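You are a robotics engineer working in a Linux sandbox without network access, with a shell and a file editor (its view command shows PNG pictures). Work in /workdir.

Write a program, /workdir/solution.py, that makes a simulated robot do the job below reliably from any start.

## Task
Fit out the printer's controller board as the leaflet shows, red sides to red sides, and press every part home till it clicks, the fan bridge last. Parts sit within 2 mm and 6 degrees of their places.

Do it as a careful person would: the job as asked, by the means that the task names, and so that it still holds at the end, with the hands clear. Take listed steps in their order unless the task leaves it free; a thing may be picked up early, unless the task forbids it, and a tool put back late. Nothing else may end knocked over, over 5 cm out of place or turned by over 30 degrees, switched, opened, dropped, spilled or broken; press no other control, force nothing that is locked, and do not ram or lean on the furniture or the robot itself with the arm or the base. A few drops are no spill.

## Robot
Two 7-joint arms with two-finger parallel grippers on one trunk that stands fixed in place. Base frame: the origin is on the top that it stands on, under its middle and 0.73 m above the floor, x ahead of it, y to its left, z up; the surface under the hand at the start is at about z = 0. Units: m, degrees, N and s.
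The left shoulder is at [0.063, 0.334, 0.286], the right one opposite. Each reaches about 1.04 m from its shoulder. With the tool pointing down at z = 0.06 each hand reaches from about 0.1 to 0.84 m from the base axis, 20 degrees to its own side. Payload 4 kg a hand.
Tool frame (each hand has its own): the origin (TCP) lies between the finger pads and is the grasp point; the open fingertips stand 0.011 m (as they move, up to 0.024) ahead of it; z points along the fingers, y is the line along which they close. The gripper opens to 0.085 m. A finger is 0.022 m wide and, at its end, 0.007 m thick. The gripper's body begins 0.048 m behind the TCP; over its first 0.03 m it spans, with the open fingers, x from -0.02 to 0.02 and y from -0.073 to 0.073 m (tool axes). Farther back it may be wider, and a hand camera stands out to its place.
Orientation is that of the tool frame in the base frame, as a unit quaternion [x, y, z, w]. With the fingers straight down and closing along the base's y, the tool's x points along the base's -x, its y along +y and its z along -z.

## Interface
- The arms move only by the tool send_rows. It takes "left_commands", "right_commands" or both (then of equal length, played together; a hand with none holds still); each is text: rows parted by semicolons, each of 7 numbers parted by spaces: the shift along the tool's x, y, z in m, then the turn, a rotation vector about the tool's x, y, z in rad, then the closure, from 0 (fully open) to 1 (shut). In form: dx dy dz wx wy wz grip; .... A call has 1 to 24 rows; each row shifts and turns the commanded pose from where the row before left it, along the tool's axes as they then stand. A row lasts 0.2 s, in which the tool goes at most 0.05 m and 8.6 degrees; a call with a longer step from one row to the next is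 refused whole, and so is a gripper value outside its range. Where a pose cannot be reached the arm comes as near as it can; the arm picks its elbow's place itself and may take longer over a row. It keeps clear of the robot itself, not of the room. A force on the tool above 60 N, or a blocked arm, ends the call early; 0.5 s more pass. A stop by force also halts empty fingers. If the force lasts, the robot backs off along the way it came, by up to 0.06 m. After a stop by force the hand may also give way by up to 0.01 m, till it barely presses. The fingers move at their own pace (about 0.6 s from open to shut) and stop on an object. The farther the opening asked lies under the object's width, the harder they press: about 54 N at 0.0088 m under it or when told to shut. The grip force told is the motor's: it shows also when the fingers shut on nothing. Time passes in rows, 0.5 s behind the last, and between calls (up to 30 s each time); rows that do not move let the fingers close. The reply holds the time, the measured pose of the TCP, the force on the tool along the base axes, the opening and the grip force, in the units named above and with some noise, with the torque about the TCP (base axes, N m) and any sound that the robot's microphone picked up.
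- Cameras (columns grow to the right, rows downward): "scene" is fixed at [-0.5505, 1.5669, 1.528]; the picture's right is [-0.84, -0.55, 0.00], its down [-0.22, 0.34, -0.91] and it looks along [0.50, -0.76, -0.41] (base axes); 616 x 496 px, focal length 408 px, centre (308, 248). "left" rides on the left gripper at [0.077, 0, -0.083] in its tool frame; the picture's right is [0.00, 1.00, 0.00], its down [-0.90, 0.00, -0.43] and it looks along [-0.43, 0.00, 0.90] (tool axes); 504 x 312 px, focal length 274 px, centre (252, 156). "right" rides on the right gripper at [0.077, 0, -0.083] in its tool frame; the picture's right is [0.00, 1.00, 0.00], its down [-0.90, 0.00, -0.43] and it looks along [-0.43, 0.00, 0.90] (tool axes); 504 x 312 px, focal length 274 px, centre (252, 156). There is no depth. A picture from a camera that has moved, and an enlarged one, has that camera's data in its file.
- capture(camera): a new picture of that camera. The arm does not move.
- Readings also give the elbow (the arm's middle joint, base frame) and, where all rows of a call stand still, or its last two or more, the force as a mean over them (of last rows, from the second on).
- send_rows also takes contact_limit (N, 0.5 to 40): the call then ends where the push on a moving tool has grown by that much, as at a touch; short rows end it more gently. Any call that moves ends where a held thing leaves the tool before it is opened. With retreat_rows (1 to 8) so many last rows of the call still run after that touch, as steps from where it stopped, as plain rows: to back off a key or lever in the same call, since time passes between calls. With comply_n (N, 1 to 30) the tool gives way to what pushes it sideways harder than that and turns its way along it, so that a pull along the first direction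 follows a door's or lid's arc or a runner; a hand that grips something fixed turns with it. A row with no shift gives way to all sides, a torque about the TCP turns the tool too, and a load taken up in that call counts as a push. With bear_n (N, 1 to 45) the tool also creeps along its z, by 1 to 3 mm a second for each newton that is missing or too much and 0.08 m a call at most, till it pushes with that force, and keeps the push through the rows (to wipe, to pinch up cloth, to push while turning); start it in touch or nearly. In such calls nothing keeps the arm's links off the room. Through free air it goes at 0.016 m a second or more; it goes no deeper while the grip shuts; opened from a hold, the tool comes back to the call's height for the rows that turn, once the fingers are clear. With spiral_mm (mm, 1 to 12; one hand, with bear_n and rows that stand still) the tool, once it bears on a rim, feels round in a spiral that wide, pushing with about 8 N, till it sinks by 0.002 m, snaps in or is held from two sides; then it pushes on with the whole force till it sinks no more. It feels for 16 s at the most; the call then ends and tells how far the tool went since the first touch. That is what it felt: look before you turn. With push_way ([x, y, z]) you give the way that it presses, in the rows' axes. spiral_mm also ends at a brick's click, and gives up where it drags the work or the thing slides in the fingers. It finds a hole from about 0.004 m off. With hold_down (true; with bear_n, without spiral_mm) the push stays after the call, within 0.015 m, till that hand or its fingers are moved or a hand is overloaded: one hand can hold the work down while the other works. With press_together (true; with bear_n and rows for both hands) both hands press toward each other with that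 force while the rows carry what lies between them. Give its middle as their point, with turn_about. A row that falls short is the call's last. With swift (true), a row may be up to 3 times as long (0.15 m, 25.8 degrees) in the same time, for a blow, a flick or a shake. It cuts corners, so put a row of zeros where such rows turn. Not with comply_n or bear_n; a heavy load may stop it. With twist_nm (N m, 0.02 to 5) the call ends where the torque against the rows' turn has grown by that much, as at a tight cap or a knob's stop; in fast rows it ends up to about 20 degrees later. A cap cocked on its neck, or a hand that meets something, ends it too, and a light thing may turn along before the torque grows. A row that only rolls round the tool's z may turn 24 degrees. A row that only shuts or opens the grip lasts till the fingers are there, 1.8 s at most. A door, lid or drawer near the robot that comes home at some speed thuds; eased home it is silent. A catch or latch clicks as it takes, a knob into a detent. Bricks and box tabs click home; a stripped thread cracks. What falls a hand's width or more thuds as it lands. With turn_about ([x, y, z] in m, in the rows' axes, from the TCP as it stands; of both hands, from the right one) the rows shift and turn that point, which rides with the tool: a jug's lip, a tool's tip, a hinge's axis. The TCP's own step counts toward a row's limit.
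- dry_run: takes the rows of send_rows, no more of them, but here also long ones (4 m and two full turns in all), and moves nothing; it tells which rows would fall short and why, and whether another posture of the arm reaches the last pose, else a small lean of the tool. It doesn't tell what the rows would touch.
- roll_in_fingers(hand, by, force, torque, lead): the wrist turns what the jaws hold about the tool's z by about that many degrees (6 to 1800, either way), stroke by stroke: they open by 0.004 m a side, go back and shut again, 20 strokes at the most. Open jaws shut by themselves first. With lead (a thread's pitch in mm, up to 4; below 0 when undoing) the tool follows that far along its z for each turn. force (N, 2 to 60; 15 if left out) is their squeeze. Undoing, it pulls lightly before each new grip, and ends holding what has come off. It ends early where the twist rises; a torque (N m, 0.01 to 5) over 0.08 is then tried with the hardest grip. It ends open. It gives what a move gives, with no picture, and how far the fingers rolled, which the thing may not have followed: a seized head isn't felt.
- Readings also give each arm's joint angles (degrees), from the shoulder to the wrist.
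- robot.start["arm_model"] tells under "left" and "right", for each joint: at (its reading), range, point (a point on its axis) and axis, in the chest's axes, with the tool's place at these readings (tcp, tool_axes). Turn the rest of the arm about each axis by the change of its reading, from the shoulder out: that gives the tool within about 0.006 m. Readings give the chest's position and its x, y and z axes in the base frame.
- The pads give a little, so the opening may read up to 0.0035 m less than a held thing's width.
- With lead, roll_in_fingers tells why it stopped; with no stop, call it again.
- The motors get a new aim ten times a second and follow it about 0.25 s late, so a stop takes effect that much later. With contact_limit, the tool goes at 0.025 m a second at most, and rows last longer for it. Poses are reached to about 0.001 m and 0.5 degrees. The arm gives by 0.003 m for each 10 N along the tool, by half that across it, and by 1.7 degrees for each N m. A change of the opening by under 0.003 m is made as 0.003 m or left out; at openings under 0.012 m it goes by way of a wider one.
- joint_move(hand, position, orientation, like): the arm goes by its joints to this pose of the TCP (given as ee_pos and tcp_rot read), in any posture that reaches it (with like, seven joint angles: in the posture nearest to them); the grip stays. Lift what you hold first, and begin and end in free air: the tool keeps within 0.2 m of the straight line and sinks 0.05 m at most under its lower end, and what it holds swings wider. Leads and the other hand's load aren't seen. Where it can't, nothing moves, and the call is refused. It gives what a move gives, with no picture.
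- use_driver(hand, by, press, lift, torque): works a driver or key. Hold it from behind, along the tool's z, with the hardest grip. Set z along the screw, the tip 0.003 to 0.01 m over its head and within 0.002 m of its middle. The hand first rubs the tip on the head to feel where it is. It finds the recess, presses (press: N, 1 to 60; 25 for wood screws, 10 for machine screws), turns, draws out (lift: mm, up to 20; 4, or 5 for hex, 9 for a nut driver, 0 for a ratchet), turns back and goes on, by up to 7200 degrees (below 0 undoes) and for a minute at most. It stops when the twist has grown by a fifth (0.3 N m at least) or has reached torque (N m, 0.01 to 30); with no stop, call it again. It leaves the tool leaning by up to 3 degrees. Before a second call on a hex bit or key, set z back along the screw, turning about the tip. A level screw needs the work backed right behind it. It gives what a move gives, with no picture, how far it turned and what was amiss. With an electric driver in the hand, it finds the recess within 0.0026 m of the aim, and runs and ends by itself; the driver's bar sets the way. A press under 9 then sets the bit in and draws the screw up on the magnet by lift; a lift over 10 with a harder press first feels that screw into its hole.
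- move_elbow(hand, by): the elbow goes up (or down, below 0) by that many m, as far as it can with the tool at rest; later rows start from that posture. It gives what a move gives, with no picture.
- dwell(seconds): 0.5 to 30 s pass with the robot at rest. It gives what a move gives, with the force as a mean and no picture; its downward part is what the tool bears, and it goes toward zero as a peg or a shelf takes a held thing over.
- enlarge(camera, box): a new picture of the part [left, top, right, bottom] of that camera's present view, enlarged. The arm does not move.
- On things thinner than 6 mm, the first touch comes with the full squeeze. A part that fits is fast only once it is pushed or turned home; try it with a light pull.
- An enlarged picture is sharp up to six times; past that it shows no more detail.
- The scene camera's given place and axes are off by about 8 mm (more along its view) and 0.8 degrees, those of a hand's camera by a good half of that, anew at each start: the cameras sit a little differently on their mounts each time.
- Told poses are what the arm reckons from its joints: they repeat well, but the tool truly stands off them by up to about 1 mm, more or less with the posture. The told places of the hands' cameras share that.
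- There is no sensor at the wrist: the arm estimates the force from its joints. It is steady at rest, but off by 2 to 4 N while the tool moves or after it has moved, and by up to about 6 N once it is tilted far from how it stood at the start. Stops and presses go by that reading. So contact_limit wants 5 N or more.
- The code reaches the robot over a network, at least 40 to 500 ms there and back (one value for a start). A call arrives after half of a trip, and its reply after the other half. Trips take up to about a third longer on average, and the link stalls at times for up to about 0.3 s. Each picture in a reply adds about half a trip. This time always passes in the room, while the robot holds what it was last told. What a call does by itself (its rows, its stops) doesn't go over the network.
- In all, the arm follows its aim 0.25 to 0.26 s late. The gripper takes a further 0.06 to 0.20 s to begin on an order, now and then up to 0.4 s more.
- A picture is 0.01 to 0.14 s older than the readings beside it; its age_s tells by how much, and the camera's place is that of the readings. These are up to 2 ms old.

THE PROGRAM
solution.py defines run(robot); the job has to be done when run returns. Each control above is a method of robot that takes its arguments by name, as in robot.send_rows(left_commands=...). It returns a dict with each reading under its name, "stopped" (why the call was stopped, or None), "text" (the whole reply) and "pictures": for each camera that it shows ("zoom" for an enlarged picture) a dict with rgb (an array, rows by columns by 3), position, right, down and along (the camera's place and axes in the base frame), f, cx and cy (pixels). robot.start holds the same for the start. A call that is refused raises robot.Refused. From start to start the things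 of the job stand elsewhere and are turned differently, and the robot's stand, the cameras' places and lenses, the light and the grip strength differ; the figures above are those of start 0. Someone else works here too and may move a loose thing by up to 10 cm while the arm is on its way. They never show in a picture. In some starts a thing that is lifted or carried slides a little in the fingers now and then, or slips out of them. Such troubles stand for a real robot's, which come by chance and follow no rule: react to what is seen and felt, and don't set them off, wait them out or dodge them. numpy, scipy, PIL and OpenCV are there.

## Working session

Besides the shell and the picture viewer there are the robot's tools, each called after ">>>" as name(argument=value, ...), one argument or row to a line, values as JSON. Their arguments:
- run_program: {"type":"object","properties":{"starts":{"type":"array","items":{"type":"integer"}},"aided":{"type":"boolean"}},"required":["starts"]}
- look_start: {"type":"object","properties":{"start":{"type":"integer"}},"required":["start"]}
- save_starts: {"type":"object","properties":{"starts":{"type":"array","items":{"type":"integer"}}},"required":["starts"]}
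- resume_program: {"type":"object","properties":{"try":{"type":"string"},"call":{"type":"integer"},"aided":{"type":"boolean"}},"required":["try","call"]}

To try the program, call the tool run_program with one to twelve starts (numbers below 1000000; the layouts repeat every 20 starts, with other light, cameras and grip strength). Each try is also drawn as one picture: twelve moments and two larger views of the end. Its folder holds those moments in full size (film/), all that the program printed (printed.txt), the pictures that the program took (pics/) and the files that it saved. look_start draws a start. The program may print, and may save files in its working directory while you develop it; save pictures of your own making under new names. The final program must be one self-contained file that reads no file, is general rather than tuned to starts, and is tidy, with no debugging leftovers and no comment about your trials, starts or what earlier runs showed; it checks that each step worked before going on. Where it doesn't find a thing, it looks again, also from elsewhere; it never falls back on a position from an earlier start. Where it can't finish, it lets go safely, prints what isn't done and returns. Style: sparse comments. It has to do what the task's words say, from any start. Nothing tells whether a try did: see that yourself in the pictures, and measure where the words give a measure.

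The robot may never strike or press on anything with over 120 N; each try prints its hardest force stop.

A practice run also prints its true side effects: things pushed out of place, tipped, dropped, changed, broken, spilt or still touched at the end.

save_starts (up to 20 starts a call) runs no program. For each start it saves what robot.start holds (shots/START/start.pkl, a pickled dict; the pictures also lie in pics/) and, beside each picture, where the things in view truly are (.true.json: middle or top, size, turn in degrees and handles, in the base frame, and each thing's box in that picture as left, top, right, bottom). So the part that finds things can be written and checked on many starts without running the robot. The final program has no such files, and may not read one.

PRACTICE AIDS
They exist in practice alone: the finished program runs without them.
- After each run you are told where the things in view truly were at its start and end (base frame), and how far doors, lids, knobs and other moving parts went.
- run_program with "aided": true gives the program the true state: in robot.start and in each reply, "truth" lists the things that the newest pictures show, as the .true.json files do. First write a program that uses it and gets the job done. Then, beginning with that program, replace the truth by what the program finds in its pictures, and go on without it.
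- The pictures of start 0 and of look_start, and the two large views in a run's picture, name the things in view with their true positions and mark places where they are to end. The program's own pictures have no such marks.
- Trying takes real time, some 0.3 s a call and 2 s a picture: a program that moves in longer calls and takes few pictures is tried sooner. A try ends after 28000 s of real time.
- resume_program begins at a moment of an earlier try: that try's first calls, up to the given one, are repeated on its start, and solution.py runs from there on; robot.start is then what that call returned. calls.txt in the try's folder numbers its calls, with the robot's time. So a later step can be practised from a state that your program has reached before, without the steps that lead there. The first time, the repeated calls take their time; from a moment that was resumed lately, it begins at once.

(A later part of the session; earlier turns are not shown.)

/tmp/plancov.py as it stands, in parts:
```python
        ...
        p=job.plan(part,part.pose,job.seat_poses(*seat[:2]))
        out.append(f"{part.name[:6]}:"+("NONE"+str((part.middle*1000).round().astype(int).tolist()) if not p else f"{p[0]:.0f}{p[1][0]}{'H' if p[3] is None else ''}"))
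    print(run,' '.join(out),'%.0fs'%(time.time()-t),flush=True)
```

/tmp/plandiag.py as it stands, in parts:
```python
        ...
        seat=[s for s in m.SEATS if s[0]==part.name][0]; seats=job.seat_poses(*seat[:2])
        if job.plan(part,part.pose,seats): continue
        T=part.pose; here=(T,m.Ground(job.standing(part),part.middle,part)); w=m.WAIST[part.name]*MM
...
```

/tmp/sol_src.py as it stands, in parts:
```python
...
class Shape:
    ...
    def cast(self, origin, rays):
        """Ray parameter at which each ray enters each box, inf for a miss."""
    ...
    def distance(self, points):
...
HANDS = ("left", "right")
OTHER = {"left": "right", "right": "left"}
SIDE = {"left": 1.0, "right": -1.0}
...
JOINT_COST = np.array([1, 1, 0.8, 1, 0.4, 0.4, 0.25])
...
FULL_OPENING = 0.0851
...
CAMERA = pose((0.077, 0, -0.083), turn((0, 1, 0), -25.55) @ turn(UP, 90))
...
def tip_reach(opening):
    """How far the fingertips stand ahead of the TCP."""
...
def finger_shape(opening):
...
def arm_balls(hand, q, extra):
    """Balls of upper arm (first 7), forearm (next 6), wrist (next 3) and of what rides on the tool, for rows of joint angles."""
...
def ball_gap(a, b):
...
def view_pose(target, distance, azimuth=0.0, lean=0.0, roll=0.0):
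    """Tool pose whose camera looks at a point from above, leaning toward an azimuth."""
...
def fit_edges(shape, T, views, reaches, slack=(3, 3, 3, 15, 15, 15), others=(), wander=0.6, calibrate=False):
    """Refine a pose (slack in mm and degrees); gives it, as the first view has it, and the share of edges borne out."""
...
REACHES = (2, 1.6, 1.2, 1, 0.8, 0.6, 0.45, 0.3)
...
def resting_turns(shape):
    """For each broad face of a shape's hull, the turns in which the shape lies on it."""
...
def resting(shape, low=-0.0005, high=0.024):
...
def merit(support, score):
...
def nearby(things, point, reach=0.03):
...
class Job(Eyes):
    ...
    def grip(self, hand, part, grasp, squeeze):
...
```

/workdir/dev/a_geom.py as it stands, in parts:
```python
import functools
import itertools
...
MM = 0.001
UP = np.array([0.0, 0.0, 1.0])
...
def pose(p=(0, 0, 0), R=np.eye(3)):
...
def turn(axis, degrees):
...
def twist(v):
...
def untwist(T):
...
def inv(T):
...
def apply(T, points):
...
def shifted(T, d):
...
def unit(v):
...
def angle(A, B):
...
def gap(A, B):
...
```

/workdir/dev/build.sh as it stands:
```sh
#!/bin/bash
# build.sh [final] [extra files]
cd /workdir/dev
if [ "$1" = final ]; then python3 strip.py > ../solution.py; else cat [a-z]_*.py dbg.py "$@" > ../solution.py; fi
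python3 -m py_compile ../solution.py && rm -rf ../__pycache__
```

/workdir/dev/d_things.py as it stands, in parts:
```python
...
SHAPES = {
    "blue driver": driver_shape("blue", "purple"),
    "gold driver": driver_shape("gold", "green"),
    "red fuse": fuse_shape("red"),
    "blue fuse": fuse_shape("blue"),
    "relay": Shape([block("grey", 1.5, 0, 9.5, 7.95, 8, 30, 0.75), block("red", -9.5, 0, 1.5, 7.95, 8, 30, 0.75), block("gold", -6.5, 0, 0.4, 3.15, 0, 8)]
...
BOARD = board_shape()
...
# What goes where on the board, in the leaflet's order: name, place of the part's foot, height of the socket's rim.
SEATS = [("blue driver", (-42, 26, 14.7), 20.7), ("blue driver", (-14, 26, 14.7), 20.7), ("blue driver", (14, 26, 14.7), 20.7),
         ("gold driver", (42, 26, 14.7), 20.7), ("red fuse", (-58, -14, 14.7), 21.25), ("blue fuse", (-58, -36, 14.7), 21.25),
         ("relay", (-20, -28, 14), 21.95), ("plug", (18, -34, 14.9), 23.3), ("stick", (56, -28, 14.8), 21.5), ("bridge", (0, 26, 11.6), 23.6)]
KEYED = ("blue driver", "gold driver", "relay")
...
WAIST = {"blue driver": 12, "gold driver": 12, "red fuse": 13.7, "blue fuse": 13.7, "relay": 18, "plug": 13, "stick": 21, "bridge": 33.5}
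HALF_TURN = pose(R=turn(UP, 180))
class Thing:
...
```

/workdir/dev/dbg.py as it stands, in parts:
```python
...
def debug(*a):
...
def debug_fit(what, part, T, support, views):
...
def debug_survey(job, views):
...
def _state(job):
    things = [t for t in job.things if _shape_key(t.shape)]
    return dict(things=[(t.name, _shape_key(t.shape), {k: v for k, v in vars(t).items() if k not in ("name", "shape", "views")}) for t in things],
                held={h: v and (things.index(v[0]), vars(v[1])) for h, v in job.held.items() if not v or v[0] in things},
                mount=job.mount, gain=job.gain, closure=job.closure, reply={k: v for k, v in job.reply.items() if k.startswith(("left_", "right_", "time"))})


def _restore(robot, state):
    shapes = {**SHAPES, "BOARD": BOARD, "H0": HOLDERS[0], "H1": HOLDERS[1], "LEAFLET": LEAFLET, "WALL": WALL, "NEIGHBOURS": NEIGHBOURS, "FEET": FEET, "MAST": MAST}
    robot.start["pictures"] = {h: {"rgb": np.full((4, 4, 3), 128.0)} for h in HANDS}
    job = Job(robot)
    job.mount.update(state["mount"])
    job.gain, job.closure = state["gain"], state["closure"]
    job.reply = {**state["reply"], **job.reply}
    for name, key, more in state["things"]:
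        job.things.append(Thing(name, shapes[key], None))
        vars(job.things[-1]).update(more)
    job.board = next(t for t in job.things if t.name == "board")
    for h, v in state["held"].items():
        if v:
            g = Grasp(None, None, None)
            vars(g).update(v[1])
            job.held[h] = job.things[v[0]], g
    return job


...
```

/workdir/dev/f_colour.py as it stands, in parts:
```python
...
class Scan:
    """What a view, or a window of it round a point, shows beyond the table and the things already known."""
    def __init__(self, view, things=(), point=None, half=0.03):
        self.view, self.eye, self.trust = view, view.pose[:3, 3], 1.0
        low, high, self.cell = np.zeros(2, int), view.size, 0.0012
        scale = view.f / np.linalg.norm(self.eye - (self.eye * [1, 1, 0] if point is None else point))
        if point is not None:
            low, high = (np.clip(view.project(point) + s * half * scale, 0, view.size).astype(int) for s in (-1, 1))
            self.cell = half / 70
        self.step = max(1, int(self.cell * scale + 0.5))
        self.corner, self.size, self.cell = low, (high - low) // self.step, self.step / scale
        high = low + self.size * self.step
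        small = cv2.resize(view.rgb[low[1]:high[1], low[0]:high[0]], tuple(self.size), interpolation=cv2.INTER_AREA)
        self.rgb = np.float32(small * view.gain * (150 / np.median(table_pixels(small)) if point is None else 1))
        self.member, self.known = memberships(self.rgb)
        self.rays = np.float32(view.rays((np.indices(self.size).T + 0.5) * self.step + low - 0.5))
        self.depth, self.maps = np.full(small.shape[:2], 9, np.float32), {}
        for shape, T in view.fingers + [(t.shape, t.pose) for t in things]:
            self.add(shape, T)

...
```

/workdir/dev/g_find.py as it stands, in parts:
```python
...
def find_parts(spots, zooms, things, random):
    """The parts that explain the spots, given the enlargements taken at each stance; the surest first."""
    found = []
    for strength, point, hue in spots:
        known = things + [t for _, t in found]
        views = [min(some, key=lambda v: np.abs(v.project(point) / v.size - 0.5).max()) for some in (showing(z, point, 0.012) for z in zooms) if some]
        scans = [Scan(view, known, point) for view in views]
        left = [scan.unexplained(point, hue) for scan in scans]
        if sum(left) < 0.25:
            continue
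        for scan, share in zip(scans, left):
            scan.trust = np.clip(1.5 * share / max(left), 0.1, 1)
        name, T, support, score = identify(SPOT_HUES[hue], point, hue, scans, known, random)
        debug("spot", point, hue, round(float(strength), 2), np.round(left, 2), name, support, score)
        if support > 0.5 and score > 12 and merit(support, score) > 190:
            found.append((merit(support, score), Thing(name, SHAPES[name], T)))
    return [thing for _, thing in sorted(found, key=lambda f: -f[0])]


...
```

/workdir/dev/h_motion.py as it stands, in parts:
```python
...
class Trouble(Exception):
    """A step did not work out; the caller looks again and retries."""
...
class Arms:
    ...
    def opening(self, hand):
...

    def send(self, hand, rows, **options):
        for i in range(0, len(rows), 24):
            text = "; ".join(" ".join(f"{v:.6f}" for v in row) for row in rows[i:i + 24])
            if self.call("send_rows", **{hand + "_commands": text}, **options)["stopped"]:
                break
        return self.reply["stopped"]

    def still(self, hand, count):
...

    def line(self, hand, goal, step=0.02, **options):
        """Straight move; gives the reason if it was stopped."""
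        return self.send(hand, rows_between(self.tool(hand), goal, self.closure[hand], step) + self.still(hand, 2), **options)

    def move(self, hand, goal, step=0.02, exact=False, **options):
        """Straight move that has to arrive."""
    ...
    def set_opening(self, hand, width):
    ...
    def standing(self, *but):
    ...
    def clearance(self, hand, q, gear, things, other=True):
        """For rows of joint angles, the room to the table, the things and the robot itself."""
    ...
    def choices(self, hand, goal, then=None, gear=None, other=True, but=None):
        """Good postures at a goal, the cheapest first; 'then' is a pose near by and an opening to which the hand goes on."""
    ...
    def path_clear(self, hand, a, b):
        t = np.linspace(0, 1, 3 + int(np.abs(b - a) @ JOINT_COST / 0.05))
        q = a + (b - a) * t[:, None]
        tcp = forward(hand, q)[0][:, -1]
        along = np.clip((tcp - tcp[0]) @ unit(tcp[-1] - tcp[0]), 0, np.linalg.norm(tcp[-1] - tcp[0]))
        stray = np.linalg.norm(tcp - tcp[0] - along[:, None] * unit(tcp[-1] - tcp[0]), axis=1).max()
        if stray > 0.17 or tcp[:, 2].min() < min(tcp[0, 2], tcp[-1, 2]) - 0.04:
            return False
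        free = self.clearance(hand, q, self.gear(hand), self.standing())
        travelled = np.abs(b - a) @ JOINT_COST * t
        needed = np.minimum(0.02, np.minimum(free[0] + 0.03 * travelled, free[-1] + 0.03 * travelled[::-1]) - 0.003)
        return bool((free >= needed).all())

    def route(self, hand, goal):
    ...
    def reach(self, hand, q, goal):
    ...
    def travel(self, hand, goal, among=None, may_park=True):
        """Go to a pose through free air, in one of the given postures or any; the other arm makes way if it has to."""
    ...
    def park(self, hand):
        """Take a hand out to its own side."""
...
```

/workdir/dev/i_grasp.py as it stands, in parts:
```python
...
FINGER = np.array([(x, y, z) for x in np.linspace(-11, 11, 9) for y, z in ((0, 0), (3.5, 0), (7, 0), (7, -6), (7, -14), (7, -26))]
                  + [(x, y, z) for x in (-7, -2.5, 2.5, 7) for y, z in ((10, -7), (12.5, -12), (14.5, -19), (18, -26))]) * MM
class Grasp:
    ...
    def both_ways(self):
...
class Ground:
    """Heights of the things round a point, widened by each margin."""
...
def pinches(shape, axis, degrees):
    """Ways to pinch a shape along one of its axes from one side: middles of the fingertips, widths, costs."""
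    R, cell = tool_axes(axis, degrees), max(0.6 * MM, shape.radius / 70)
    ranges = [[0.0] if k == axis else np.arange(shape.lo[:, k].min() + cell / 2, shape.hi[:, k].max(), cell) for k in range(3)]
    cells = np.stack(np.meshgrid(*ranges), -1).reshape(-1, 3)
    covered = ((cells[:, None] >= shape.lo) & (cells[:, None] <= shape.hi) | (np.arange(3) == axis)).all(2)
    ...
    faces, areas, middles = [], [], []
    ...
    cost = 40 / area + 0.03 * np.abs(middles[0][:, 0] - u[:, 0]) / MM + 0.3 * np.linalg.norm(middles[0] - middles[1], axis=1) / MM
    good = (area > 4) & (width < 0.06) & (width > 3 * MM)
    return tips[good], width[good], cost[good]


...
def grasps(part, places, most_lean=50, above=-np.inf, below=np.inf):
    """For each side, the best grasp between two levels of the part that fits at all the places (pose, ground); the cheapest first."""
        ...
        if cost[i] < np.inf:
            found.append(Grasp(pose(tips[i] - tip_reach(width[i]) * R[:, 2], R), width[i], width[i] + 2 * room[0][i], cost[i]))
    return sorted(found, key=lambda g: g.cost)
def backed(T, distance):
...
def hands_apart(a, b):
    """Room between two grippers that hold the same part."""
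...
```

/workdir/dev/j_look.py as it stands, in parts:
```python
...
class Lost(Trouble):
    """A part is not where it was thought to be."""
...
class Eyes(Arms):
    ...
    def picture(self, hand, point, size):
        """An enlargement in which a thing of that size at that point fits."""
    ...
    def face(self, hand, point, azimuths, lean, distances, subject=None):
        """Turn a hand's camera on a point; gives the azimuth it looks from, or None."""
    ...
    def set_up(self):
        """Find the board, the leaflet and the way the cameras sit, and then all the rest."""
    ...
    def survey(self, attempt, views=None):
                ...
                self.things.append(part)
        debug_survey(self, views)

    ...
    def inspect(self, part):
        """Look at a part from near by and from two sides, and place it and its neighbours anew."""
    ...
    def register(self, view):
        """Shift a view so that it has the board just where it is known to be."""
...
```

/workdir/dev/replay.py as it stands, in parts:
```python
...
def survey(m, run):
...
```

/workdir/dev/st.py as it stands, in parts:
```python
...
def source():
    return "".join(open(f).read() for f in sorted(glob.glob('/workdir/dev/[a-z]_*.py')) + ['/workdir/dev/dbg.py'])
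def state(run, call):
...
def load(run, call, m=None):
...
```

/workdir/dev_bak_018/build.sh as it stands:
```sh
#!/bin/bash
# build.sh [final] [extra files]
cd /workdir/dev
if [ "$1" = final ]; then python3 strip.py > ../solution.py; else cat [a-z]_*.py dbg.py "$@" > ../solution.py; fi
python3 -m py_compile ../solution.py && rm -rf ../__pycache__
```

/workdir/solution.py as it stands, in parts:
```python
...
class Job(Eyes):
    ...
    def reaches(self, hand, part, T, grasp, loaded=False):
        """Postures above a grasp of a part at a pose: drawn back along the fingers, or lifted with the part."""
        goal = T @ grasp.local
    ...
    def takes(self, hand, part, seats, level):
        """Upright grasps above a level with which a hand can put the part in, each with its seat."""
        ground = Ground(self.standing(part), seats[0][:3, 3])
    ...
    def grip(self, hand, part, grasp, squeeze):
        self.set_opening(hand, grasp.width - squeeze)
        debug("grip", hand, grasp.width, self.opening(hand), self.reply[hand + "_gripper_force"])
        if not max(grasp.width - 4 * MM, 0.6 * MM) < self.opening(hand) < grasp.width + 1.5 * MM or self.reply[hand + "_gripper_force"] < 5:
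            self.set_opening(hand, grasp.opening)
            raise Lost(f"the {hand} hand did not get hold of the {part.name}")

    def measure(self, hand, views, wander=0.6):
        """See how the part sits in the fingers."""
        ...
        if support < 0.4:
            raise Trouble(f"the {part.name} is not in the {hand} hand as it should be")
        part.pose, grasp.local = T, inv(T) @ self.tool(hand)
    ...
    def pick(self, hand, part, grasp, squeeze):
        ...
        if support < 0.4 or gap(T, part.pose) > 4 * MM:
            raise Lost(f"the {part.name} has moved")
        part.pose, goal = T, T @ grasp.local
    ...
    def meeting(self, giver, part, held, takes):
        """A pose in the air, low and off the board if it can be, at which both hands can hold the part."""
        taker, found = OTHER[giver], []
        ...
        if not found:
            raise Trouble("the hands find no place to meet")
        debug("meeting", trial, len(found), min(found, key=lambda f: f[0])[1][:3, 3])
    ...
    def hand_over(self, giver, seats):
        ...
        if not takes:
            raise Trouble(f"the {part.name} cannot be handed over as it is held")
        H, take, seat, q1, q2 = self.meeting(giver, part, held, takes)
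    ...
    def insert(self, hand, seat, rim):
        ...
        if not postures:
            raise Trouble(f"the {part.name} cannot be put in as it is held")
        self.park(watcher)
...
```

```bash
cd /workdir && python3 - <<'EOF'
import re
def sub(f,a,b,n=1):
    s=open(f).read(); assert a in s,(f,a); open(f,'w').write(s.replace(a,b,n))
# motion
sub('dev/h_motion.py','''    def send(self, hand, rows, **options):''','''    def force(self, hand):
        return np.array(self.reply[hand + "_wrist_force"])

    def holds(self, hand, width):
        return max(width - 4 * MM, 1.5 * MM) < self.opening(hand) < width + 1.5 * MM and self.reply[hand + "_gripper_force"] > 5

    def send(self, hand, rows, **options):''')
sub('dev/h_motion.py','''    def line(self, hand, goal''','''    def shift(self, hand, by):
        """Shift the commanded pose along the base axes."""
        return self.send(hand, [[*by @ self.tool(hand)[:3, :3], 0, 0, 0, self.closure[hand]]] + self.still(hand, 2))

    def line(self, hand, goal''')
sub('dev/h_motion.py','''        free = self.clearance(hand, q, self.gear(hand), self.standing())
        travelled = np.abs(b - a) @ JOINT_COST * t
        needed = np.minimum(0.02, np.minimum(free[0] + 0.03 * travelled, free[-1] + 0.03 * travelled[::-1]) - 0.003)
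        return bool((free >= needed).all())
''','''        gear, gain = self.gear(hand), 0.03 * np.abs(b - a) @ JOINT_COST * t
        height = (arm_balls(hand, q, gear)[:, 4:] @ [0, 0, 1, -1]).min(1)
        return all((room >= np.minimum(wanted, np.minimum(room[0] + gain, room[-1] + gain[::-1]) - 0.003)).all()
                   for room, wanted in ((height, 0.055), (self.clearance(hand, q, gear, self.standing()), 0.02)))
''')
# grasp
sub('dev/i_grasp.py','good = (area > 4)','good = (area > 2.5)')
sub('dev/i_grasp.py','width[i] + 2 * room[0][i]','width[i] + 2 * min(side[i] for side in room)')
# scans
sub('dev/f_colour.py','view.size, 0.0012','view.size, 0.0016')
sub('dev/d_things.py','''SEATS = [("blue driver", (-42, 26, 14.7), 20.7), ("blue driver", (-14, 26, 14.7), 20.7), ("blue driver", (14, 26, 14.7), 20.7),
         ("gold driver", (42, 26, 14.7), 20.7),''','''SEATS = [("blue driver", (-42, 26, 14), 20.7), ("blue driver", (-14, 26, 14), 20.7), ("blue driver", (14, 26, 14), 20.7),
         ("gold driver", (42, 26, 14), 20.7),''')
EOF
cat > dev/k_job.py <<'EOF'

# ---------------------------------------------------------------- handling parts

APPROACH = 0.06
SLIDES = np.array([twist((x * MM, 0, z * MM, 0, np.radians(a), 0)) for x in range(-8, 9) for z in range(-6, 9) for a in range(-24, 25, 4)])
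SMALL_SLIDES = np.array([pose((x * MM, 0, z * MM)) for x, z in ((0, 0), (-1.3, 0), (1.3, 0), (-2.6, 0), (2.6, 0), (0, -1.5), (0, 1.5))])
Plan = collections.namedtuple("Plan", "cost hand grasp seat")


class Hands(Eyes):
    """Picks parts up, hands them over and puts them down."""

    def reaches(self, hand, part, T, grasp, loaded=False):
        """Postures above a grasp of a part at a pose: drawn back along the fingers, or lifted with the part."""
        goal = T @ grasp.local
        start = shifted(goal, UP * (APPROACH + part.shape.radius / 2)) if loaded else backed(goal, APPROACH)
        gear = self.gear(hand, grasp.opening, (part, grasp) if loaded else None)
        return start, self.choices(hand, start, (goal, grasp.opening), gear, other=False, but=part)

    def takes(self, hand, part, seats, level):
        """Upright grasps above a level with which a hand can put the part in, each with its seat."""
        ground = Ground(self.standing(part), seats[0][:3, 3])
        return [(g, S) for S in seats for grasp in grasps(part, [(S, ground)], 5, above=level) if abs(grasp.local[1, 1]) > 0.9
                for g in grasp.both_ways() if self.reaches(hand, part, S, g, True)[1]]

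    def plan(self, part, T, seats=()):
        """The best way to pick a part at a pose for one of its seats, if any are given; the plan names a seat if it needs no hand-over."""
        others, waist = self.standing(part), WAIST[part.name] * MM
        here = T, Ground(others, apply(T, part.shape.middle), Thing(part.name, part.shape, T))
        if seats:
            there, givers = Ground(others, seats[0][:3, 3]), [h for h in HANDS if self.takes(OTHER[h], part, seats, waist + 0.7 * MM)]
            ways = [Plan(g.cost, h, g, S) for S in seats for g in grasps(part, [here, (S, there)], 31, above=waist) for h in HANDS]
            ways += [Plan(g.cost + 3, h, g, None) for g in grasps(part, [here], below=waist - 0.7 * MM) for h in givers]
        else:
            ways = [Plan(g.cost, h, g, None) for g in grasps(part, [here]) for h in HANDS]
        best = Plan(np.inf, None, None, None)
        for cost, hand, grasp, S in sorted(ways, key=lambda w: w.cost):
            for g in grasp.both_ways() if cost < best.cost else ():
                there = [(0,)] if S is None else self.reaches(hand, part, S, g, True)[1]
                here = there and self.reaches(hand, part, T, g)[1]
                if here:
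                    total = cost + 0.05 * (here[0][0] + there[0][0]) + (bool(seats) and S is None and g.local[2, 0] > 0)
                    best = min(best, Plan(total, hand, g, S), key=lambda p: p.cost)
        return best

    def open_to(self, hand, width):
        if 0.3 * MM < abs(self.opening(hand) - width) < 4 * MM:
            self.set_opening(hand, width + 9 * MM)
        self.set_opening(hand, width)

    def take_hold(self, hand, part, grasp, firmly):
        """Go the last stretch to a grasp, stopping short of what the fingertips touch at its very end, and grip."""
        goal = part.pose @ grasp.local
        self.move(hand, backed(goal, 0.018), 0.005, exact=True, contact_limit=8)
        if self.line(hand, goal, 0.003, contact_limit=6):
            debug("touched", hand, untwist(inv(goal) @ self.tool(hand)) * 1000)
            if gap(self.tool(hand), goal) > 2.2 * MM:
                raise Lost(f"something is in the way of the {hand} hand")
            self.line(hand, backed(self.tool(hand), 1.0 * MM))
        self.set_opening(hand, 0 if firmly else grasp.width - 3 * MM)
        debug("grip", hand, grasp.width, self.opening(hand), self.reply[hand + "_gripper_force"])
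        if not self.holds(hand, grasp.width):
            self.set_opening(hand, grasp.opening)
            raise Lost(f"the {hand} hand did not get hold of the {part.name}")

    def let_go(self, hand):
        grasp, self.held[hand] = self.held[hand][1], None
        self.set_opening(hand, max(grasp.opening, grasp.width + 5 * MM))
        self.move(hand, backed(self.tool(hand), 0.03), 0.008)

    def measure(self, hand, views, wander=0.6):
        """See how the part sits in the fingers, which let it slide and swing only along their pads."""
        part, grasp = self.held[hand]
        shape, others, tool = part.shape, nearby(self.standing(), part.middle, 0.1), self.tool(hand)
        scans = [Scan(view, [t for t in self.standing() if t.name != "wall"], part.middle) for view in views]
        closing, fits = np.abs(grasp.local[:3, 1]), []
        slid = tool @ SLIDES @ inv(grasp.local)
        likely = slid[np.argsort(-sum(scan.score(shape, slid, 0.3, 100) for scan in scans))[:20:4]]
        for start in [*(tool @ SMALL_SLIDES @ inv(grasp.local)), *likely]:
            T, support = fit_edges(shape, start, views, REACHES[2:], np.r_[1.5 - 0.7 * closing, 1 + 2 * closing], others, wander)
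            score = np.mean([scan.score(shape, T[None], 0.3, 400)[0] for scan in scans])
            doubt = min(6 * np.linalg.norm(apply(T, shape.middle) - part.middle) / MM + 3 * angle(T, part.pose), 50)
            fits.append((merit(support, 0.3 * score) - doubt, T, support))
        _, T, support = max(fits, key=lambda f: f[0])
        debug_fit("held", part, T, support, views)
        if support < 0.4:
            raise Trouble(f"the {part.name} is not in the {hand} hand as it should be")
        part.pose, grasp.local = T, inv(T) @ tool

    def close_up(self, hand, part):
        return self.picture(hand, part.middle, 0.015 + 1.9 * part.shape.radius)

    def pick(self, part, hand, grasp, firmly):
        start, postures = self.reaches(hand, part, part.pose, grasp)
        self.park(OTHER[hand])
        self.open_to(hand, grasp.opening)
        self.travel(hand, start, postures)
        try:
            self.move(hand, backed(part.pose @ grasp.local, 0.035), contact_limit=10)
            view, others = self.close_up(hand, part), nearby(self.standing(part), part.middle, 0.05)
            T, _ = fit_edges(part.shape, part.pose, [view, *part.views], REACHES, (2, 2, 2, 4, 4, 4), others)
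            support = fit_edges(part.shape, T, [view], (0.4, 0.3), (0.3, 0.3, 0.3, 1, 1, 1), others)[1]
            debug_fit("pick", part, T, support, [view])
            if support < 0.4 or gap(T, part.pose) > 4 * MM:
                raise Lost(f"the {part.name} has moved")
            part.pose = T
            self.take_hold(hand, part, grasp, firmly)
        except Trouble:
            self.line(hand, start)
            raise
        grasp.local = inv(part.pose) @ pose(self.tool(hand)[:3, 3] - (apply(inv(part.pose @ grasp.local), self.tool(hand)[:3, 3])[1]) * self.tool(hand)[:3, 1], (part.pose @ grasp.local)[:3, :3])
        self.held[hand] = part, grasp
        self.move(hand, shifted(self.tool(hand), 0.015 * UP), 0.005)
        self.move(hand, shifted(start, 0.015 * UP))
        self.measure(hand, [self.close_up(hand, part)])

    def meeting(self, giver, part, held, takes):
        """A pose in the air, low and off the board if it can be, at which both hands can hold the part."""
        taker, found = OTHER[giver], []
        for trial in range(2500):
            if len(found) >= 12 or (found and trial > 500):
                break
            take, seat = takes[trial % len(takes)]
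            a, b = held.local[:3, 2], take.local[:3, 2]
            across = turn(UP, self.random.normal(0, 30)) @ turn((1, 0, 0), self.random.normal(0, 15)) @ [0, -SIDE[giver], 0]
            roll = self.random.uniform(-180, 180) if a @ b < -0.8 else self.random.normal(0, 25)
            R = turn(across, roll) @ Rotation.align_vectors([across, -UP], [a - b, a + b + 0.01], [np.inf, 1])[0].as_matrix()
            H = pose(self.random.uniform((0.16, -0.2, 0.08), (0.36, 0.2, 0.2 + 0.0003 * min(trial, 800))), R)
            give = self.choices(giver, H @ held.local, (backed(H @ held.local, 0.08), held.opening), other=False)
            get = give and self.choices(taker, backed(H @ take.local, 0.09), (H @ take.local, take.opening), self.gear(taker, take.opening), other=False)
            for (c1, q1), (c2, q2) in itertools.product(give[:2], get[:2]):
                if ball_gap(arm_balls(giver, q1, self.gear(giver))[0], arm_balls(taker, q2, self.gear(taker, take.opening))[0]) > 0.02:
                    over_board = BOARD.distance(apply(inv(self.board.pose), H[None, :3, 3] * [1, 1, 0]))[0] < 0.04
                    found.append((0.3 * (c1 + c2) + 20 * H[2, 3] + 1.5 * over_board, H, take, seat, q1, q2))
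                    break
        if not found:
            raise Trouble("the hands find no place to meet")
        debug("meeting", trial, len(found), min(found, key=lambda f: f[0])[1][:3, 3])
        return min(found, key=lambda f: f[0])[1:]

    def hand_over(self, giver, seats):
        taker, (part, held) = OTHER[giver], self.held[giver]
        level = max(held.level + 1.3 * MM, (WAIST[part.name] + 0.7) * MM)
        takes = [(g, S) for g, S in self.takes(taker, part, seats, level) if hands_apart(held, g) > 0]
        if not takes:
            raise Trouble(f"the {part.name} cannot be handed over as it is held")
        H, take, seat, q1, q2 = self.meeting(giver, part, held, takes)
        self.travel(giver, H @ held.local, [(0, q1)])
        self.open_to(taker, take.opening)
        self.travel(taker, backed(H @ take.local, 0.09), [(0, q2)], may_park=False)
        try:
            self.move(taker, backed(part.pose @ take.local, 0.03))
            self.measure(giver, [self.close_up(h, part) for h in (taker, giver)])
            take.local[2, 3] += max(held.level + 1.2 * MM - take.level, 0)
            self.take_hold(taker, part, take, True)
        except Trouble:
            self.line(taker, backed(self.tool(taker), 0.07))
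            raise
        self.held[taker] = part, take
        self.let_go(giver)
        self.move(giver, backed(self.tool(giver), 0.05))
        self.measure(taker, [self.close_up(h, part) for h in (taker, giver)])
        return seat

    def lay_places(self, hand, part, grasp, seats):
        """Poses on free table in which a hand can lay a part down, best those from which it is easy to fit."""
        shape, others, found = part.shape, self.standing(part), []
        turns = np.concatenate(resting_turns(shape))
        fingers = apply(grasp.local, np.r_[FINGER + [0, grasp.opening / 2, 0], FINGER * [1, -1, 1] - [0, grasp.opening / 2, 0]] + UP * tip_reach(grasp.width))
        lowest = (turns[:, 2] @ shape.corners.T).min(1)
        drop = np.maximum(lowest - (turns[:, 2] @ fingers.T).min(1), 0) + 0.5 * MM
        costs = drop / (2 * MM) + np.array([lean(R @ grasp.local[:3, :3]) / 30 for R in turns]) ** 2
        for trial in range(4000):
            if len(found) >= 30:
                break
            i = self.random.choice(np.flatnonzero(costs < costs.min() + 0.5 + trial / 1000))
            T = pose((*self.random.uniform((0.1, -0.36), (0.38, 0.36)) + [0, self.board.pose[1, 3]], drop[i] - lowest[i]), turns[i])
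            outline = apply(T, shape.points[::len(shape.points) // 60])
            room = min(t.shape.distance(apply(inv(t.pose), outline)).min() for t in others)
            postures = room > 0.035 - 6e-6 * trial and self.reaches(hand, part, T, grasp, True)[1]
            if postures:
                found.append((costs[i] + 0.1 * postures[0][0] + 4 * gap(T, part.pose) - 40 * min(room, 0.06), T))
        rated = []
        for cost, T in sorted(found, key=lambda f: f[0]):
            if sum(c < 99 for c, _ in rated) < 5:
                rated.append((cost + min(self.plan(part, resting(shape, 0, 0)(T[None].copy())[0], seats).cost, 200), T))
        return [T for _, T in sorted(rated, key=lambda f: f[0])]

    def put_down(self, hand, seats):
        part, grasp = self.held[hand]
        self.park(OTHER[hand])
        for T in self.lay_places(hand, part, grasp, seats)[:5]:
            start, postures = self.reaches(hand, part, T, grasp, True)
            if any(self.reach(hand, q, start) for _, q in postures[:2]):
                break
        else:
            raise Trouble(f"there is no place to lay the {part.name}")
        debug("lay", part.name, hand, T[:3, 3])
        self.move(hand, shifted(T, 0.015 * UP) @ grasp.local, contact_limit=10)
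        if self.line(hand, T @ grasp.local, 0.003, contact_limit=6):
            self.line(hand, shifted(self.tool(hand), MM * UP))
        self.let_go(hand)
        self.move(hand, backed(self.tool(hand), 0.04))
        part.pose, part.views = resting(part.shape, 0, 0)(part.pose[None])[0], []
EOF
cat > dev/l_job.py <<'EOF'


# ---------------------------------------------------------------- the job

GIVE = np.array([0.13, 0.13, 0.26]) * MM


class Job(Hands):

    def seat_poses(self, name, place):
        T = self.board.pose @ pose(np.array(place) * MM)
        return [T] if name in KEYED else [T, T @ HALF_TURN]

    def watch(self, hand):
        """Turn the other hand's camera on a held part from where it adds the most to the holder's view."""
        (part, grasp), watcher = self.held[hand], OTHER[hand]
        shape, fingers, own = part.shape, finger_shape(grasp.width), unit(apply(grasp.local, CAMERA[:3, 3]))

        def worth(azimuth, lean):
            eye = apply(inv(part.pose) @ view_pose(part.pose[:3, 3], 0.25, azimuth, lean), CAMERA[:3, 3])
            rays = (shape.points[shape.outline(eye)] - eye) @ grasp.local[:3, :3]
            return np.mean(fingers.cast(apply(inv(grasp.local), eye), rays).min(0) > 1) * (1 - (unit(eye) @ own) ** 2)

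        self.set_opening(watcher, FULL_OPENING)
        for azimuth, lean in sorted(itertools.product(range(0, 360, 30), (72, 60, 48)), key=lambda a: -worth(*a)):
            if self.face(watcher, part.pose[:3, 3] - 0.008 * UP, [azimuth], lean, np.array([0.19, 0.25, 0.32, 0.42]) + 0.5 * shape.radius, self.board) is not None:
                debug("watch", azimuth, lean, worth(azimuth, lean))
                return [hand, watcher]
        return [hand]

    def board_views(self, hands, part):
        return [self.register(self.picture(h, part.middle - 0.007 * UP, 0.03 + 1.7 * part.shape.radius)) for h in hands]

    def align(self, hand, cameras, hover):
        """Bring the held part to a pose over its socket, by sight."""
        part, grasp = self.held[hand]
        for height in (0.012, 0, 0, 0):
            goal = shifted(hover, height * UP)
            self.move(hand, goal @ grasp.local, 0.005, exact=not height, contact_limit=6)
            before = part.pose
            self.measure(hand, self.board_views(cameras, part), wander=0.2)
            if not height and gap(part.pose, before) < 0.8 * MM and angle(part.pose, before) < 1.5:
                break
        self.move(hand, shifted(hover, -1.5 * MM * UP) @ grasp.local, exact=True)

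    def press(self, hand, goal, most):
        """Push down toward a tool pose, giving way to the sides, till it clicks or the force is reached; then ease off."""
        zero, clicks, extra = self.force(hand), self.clicks, 1
        for _ in range(30):
            force, ahead = self.force(hand) - zero, goal[:3, 3] - self.tool(hand)[:3, 3]
            debug("  press", -ahead / MM, force, self.clicks - clicks)
            if force[2] > most or ahead[2] > 4 * MM or extra == 0:
                break
            extra -= self.clicks > clicks
            sideways = 0.6 * ahead if force[2] < 4 else GIVE * (force - np.clip(force, -2.5, 2.5))
            if self.shift(hand, sideways * [1, 1, 0] - 1.3 * MM * UP):
                break
        for _ in range(6):
            force = self.force(hand) - zero
            if force[2] < 4 and np.linalg.norm(force) < 7:
                break
            self.shift(hand, GIVE * force)
        debug("  eased", (self.tool(hand)[:3, 3] - goal[:3, 3]) / MM, self.force(hand) - zero)
        return self.clicks > clicks

    def insert(self, hand, seat, rim):
        part, grasp = self.held[hand]
        start, postures = self.reaches(hand, part, seat, grasp, True)
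        if not postures:
            raise Trouble(f"the {part.name} cannot be put in as it is held")
        self.park(OTHER[hand])
        self.travel(hand, start, postures)
        hover = shifted(seat, UP * (rim - seat[2, 3] + 3 * MM))
        self.move(hand, shifted(hover, 0.012 * UP) @ grasp.local, contact_limit=10)
        cameras = self.watch(hand)
        for attempt in range(3):
            self.align(hand, cameras, hover)
            debug("aligned", part.name, hand, "half-turned" if angle(seat, self.board.pose) > 90 else "")
            clicked = self.press(hand, seat @ grasp.local, 48)
            if clicked:
                break
            self.measure(hand, self.board_views(cameras, part), wander=0.2)
            debug("no click", untwist(inv(seat) @ part.pose) * np.repeat([1000, 57.3], 3))
            self.move(hand, shifted(self.tool(hand), 0.012 * UP), 0.004)
        else:
            raise Trouble(f"the {part.name} does not go in")
        part.loose = False
        self.let_go(hand)
        part.pose = seat
        views = self.board_views(cameras, part)
        T, support = fit_edges(part.shape, seat, views, REACHES, (1, 1, 3, 3, 3, 3), nearby(self.standing(part), part.middle, 0.1), 0.2)
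        debug_fit("seated", part, T, support, views)
        self.done.append(self.task)
        self.move(hand, backed(self.tool(hand), 0.04))

    def seats_for(self, name):
        return self.seat_poses(*next(seat for seat in SEATS if seat[0] == name and seat not in self.done)[:2])

    def neighbours(self, shape, T, reach):
        """The loose things within reach of a shape at a pose, the nearest first."""
        gaps = {t: t.shape.distance(apply(inv(t.pose) @ T, shape.corners)).min() for t in self.things if t.loose}
        return sorted((t for t in gaps if gaps[t] < reach), key=gaps.get)

    def set_aside(self, part):
        """Move a part to open table; where it cannot be gripped, first what hems it in."""
        plan = self.plan(part, part.pose)
        if not plan.hand:
            raise Trouble(f"the {part.name} cannot be gripped")
        debug("aside", part.name, part.middle, plan.cost, plan.hand, plan.grasp.width, plan.grasp.opening, lean(part.pose @ plan.grasp.local))
        self.pick(part, plan.hand, plan.grasp, part.name == "bridge")
        self.put_down(plan.hand, self.seats_for(part.name))

    def tidy_hands(self):
        """Bring both hands up and have them empty."""
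        for hand in HANDS:
            if self.held[hand] and not self.holds(hand, self.held[hand][1].width):
                self.held[hand], self.stale = None, True
            if self.tool(hand)[2, 3] < 0.08:
                self.line(hand, shifted(self.tool(hand), UP * (0.1 - self.tool(hand)[2, 3])), 0.01)
        for hand in HANDS:
            if self.held[hand]:
                self.put_down(hand, self.seats_for(self.held[hand][0].name))

    def advance(self, name, place, rim, attempt):
        """Fit a part, or take one step that makes this easier."""
        self.tidy_hands()
        if self.stale or not any(t.loose and t.name == name for t in self.things):
            self.survey(attempt)
        seats, parts = self.seat_poses(name, place), [t for t in self.things if t.loose and t.name == name]
        if not parts:
            raise Lost(f"no {name} is to be seen")
        in_the_way = self.neighbours(SHAPES[name], seats[0], 0.02)
        part = in_the_way[0] if in_the_way else min(parts, key=lambda p: self.plan(p, p.pose, seats).cost)
        self.inspect(part)
        if part.name != name or len(in_the_way) > 1:
            return self.set_aside(part)
        cost, hand, grasp, seat = self.plan(part, part.pose, seats)
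        if cost >= self.plan(part, part.pose).cost + 9 + 3 * attempt:
            return self.set_aside(part)
        debug("plan", name, part.middle, round(cost, 1), hand, grasp.width, grasp.opening, lean(part.pose @ grasp.local), seat is None)
        self.pick(part, hand, grasp, seat is not None)
        if seat is None:
            seat, hand = self.hand_over(hand, seats), OTHER[hand]
        self.insert(hand, seat, self.board.pose[2, 3] + rim * MM)

    def fit(self, task):
        self.task = task
        for attempt in range(6):
            if task in self.done:
                return
            try:
                self.advance(*task, attempt)
            except Trouble as trouble:
                debug("TROUBLE", trouble)
                self.stale |= isinstance(trouble, Lost)


def run(robot):
    job = Job(robot)
    job.done, job.stale = [], False
    job.set_up()
    for task in SEATS:
        job.fit(task)
    print("not done:", [task[0] for task in SEATS if task not in job.done])
EOF
sed -i 's/^import functools/import collections\nimport functools/' dev/a_geom.py
python3 - <<'EOF'
def sub(f,a,b,n=1):
    s=open(f).read(); assert a in s,(f,a); open(f,'w').write(s.replace(a,b,n))
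sub('/workdir/dev/j_look.py','''        debug_survey(self, views)''','''        self.stale = False
        debug_survey(self, views)''')
sub('/workdir/dev/k_job.py','''        grasp.local = inv(part.pose) @ pose(self.tool(hand)[:3, 3] - (apply(inv(part.pose @ grasp.local), self.tool(hand)[:3, 3])[1]) * self.tool(hand)[:3, 1], (part.pose @ grasp.local)[:3, :3])
''','')
sub('/workdir/dev/k_job.py','''            raise Lost(f"the {hand} hand did not get hold of the {part.name}")
''','''            raise Lost(f"the {hand} hand did not get hold of the {part.name}")
        grasp.local = grasp.local @ pose(apply(inv(goal), self.tool(hand)[:3, 3]) * [1, 0, 1])
''')
sub('/workdir/dev/dbg.py','mount=job.mount,','done=getattr(job, "done", []), task=getattr(job, "task", None), mount=job.mount,')
sub('/workdir/dev/dbg.py','''    job.mount.update(state["mount"])''','''    job.mount.update(state["mount"])
    job.done, job.task, job.stale = state["done"], state["task"], False''')
EOF
sed -i 's/if not p else/if not p.hand else/' /tmp/plancov.py; sed -i 's/if job.plan(part,part.pose,seats): continue/if job.plan(part,part.pose,seats).hand: continue/' /tmp/plandiag.py
dev/build.sh && python3 dev/replay.py q 017_start0 017_start3 018_start13 018_start18 018_start16 017_start6 | python3 dev/cmp.py
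```

```text
017_start0 9 17s 406 MB holders 2 bridge 1  [] 
017_start3 9 21s 506 MB holders 2 bridge 1  [] [('blue fuse', [211, -2, 14])]
018_start13 8 20s 509 MB holders 2 bridge 1 BAD [('blue driver', np.float64(103.7))] 
018_start18 10 15s 568 MB holders 2 bridge 1  [] [('blue fuse', [247, -29, 14]), ('blue fuse', [229, -42, 11])]
018_start16 9 16s 568 MB holders 2 bridge 1  [] 
017_start6 10 15s 568 MB holders 2 bridge 1  [] 
```

```bash
cd /workdir && python3 /tmp/mem.py 018_start13 | grep spot | cut -c1-150; python3 - <<'EOF'
import json,glob
for f in glob.glob('/workdir/shots/13/pics/*.true.json'):
    for t in json.load(open(f))['things']:
        if 'driver' in t['name']: print(t)
    break
EOF
python3 dev/show.py 018_start13 1
```

```text
[0 0s] spot [0.156 0.065 0.005] green 3.9 [0.99 0.99 0.98 0.97] plug 0.8642 221.6221
[0 0s] spot [0.18  0.297 0.005] blue 3.61 [0.93 0.83 0.98 0.99] blue driver 0.7926 127.8485
[0 0s] spot [0.19  0.151 0.005] blue 3.48 [0.96 0.38 0.98 0.99] blue fuse 0.7942 113.925
[0 0s] spot [0.35  0.257 0.032] gold 3.34 [0.94 0.94 0.95 0.94] stick 0.9251 117.7023
[0 0s] spot [0.362 0.139 0.013] blue 2.7 [0.91 0.94 0.83 0.84] blue driver 0.7821 101.73
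[0 0s] spot [ 0.164 -0.037  0.013] red 2.35 [0.94 0.97 0.47 0.46] relay 0.7771 80.5277
[0 0s] spot [ 0.334 -0.269  0.005] red 1.86 [0.97 0.97] red fuse 0.893 122.4314
[0 0s] spot [0.086 0.143 0.005] gold 1.35 [0.89 0.04 0.86] gold driver 0.7605 112.1277
[0 0s] spot [0.26  0.107 0.032] blue 1.02 [0.41 0.31 0.49 0.37] blue driver 0.7541 -10.8103
[0 0s] spot [0.262 0.121 0.005] blue 0.86 [0.   0.   0.39 0.37] blue fuse 0.5303 10.2723
[0 0s] spot [0.266 0.101 0.021] purple 0.57 [0.01 0.04 0.45 0.52] blue driver 0.565 -49.3889
[0 0s] spot [0.256 0.105 0.013] red 0.55 [0.07 0.01 0.37 0.45] blue driver 0.5307 -1.446
spots 331 293
{'name': 'blue motor driver', 'centre': [0.358, 0.133, 0.007], 'size': [0.015, 0.02, 0.022], 'yaw': -134.0, 'tilt': 103, 'foot_top_z': [-0.003, 0.017], 'box': [264, 236, 273, 244]}
{'name': 'blue motor driver', 'centre': [0.183, 0.303, 0.007], 'size': [0.015, 0.02, 0.022], 'yaw': 57.0, 'tilt': 103, 'foot_top_z': [-0.003, 0.017], 'box': [199, 286, 208, 296]}
{'name': 'blue motor driver', 'centre': [0.26, 0.106, 0.023], 'size': [0.015, 0.02, 0.022], 'yaw': 48.0, 'tilt': 0, 'foot_top_z': [0.012, 0.034], 'box': [270, 263, 278, 271]}
{'name': 'gold motor driver', 'centre': [0.084, 0.136, 0.007], 'size': [0.015, 0.02, 0.022], 'yaw': -143.0, 'tilt': 103, 'foot_top_z': [-0.003, 0.017], 'box': [253, 323, 263, 334]}
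{'name': 'driver holder', 'centre': [0.295, 0.261, 0.008], 'size': [0.092, 0.15, 0.016], 'yaw': -93.0, 'tilt': 0, 'foot_top_z': [0.0, 0.016], 'box': [204, 235, 244, 281]}
```

View /workdir/pics/v.png

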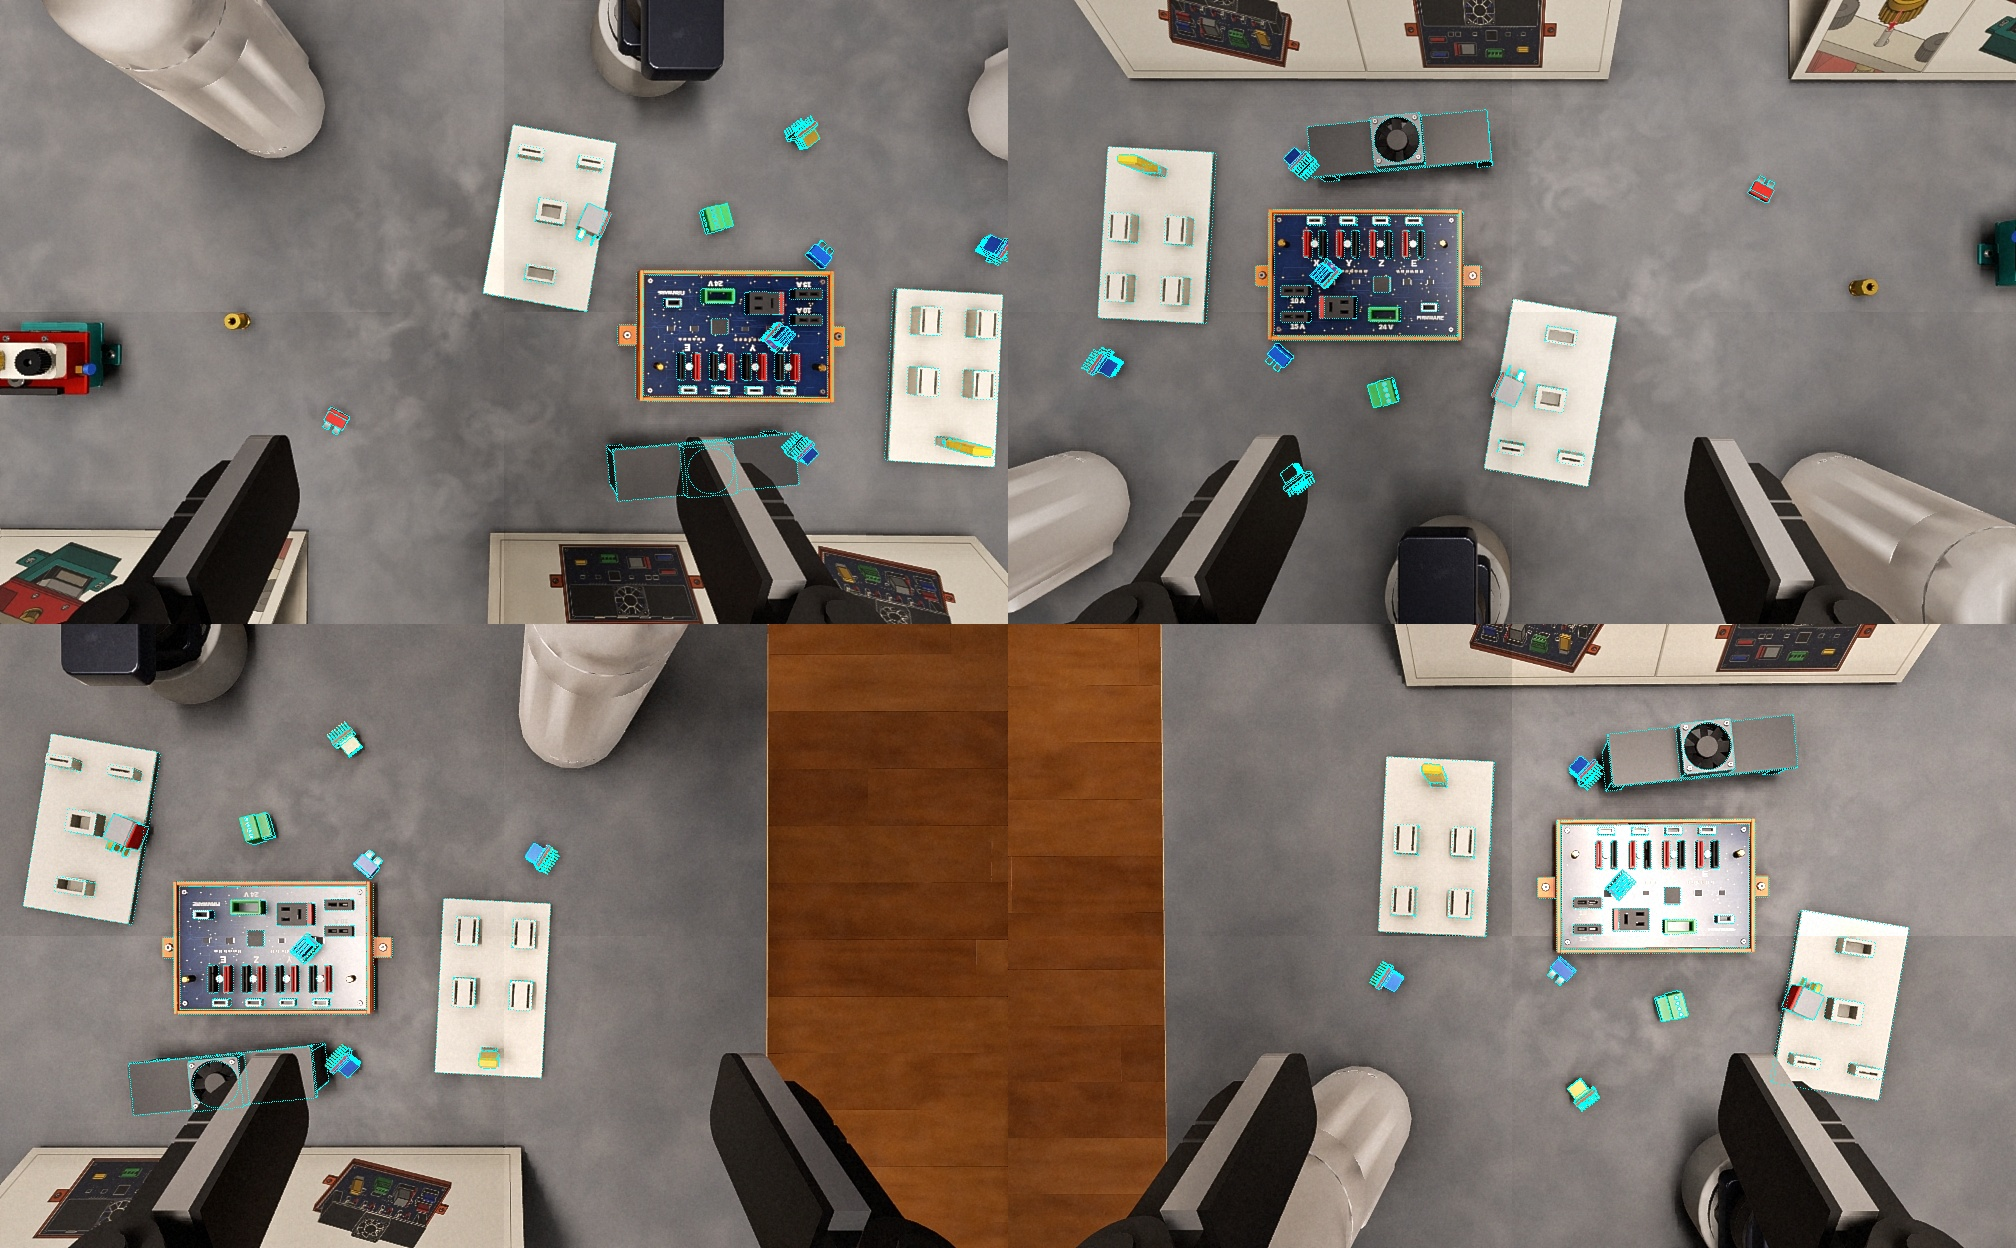

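```bash
cd /workdir && python3 - <<'EOF'
def sub(f,a,b,n=1):
    s=open(f).read(); assert a in s,(f,a); open(f,'w').write(s.replace(a,b,n))
sub('/workdir/dev/g_find.py','''        if support > 0.5 and score > 12 and merit(support, score) > 190:
            found.append((merit(support, score), Thing(name, SHAPES[name], T)))''','''        part = Thing(name, SHAPES[name], T)
        if support > (0.5 if score > 12 else 0.7) and merit(support, score) > 190 and not nearby(things, part.middle, 0):
            found.append((merit(support, score), part))''')
EOF
dev/build.sh && python3 dev/replay.py q 018_start13 018_start18 017_start6 | python3 dev/cmp.py
```

```text
018_start13 9 17s 339 MB holders 2 bridge 1  [] 
018_start18 9 15s 468 MB holders 2 bridge 1  [] [('blue fuse', [247, -29, 14])]
017_start6 9 15s 481 MB holders 2 bridge 1  [] 
```

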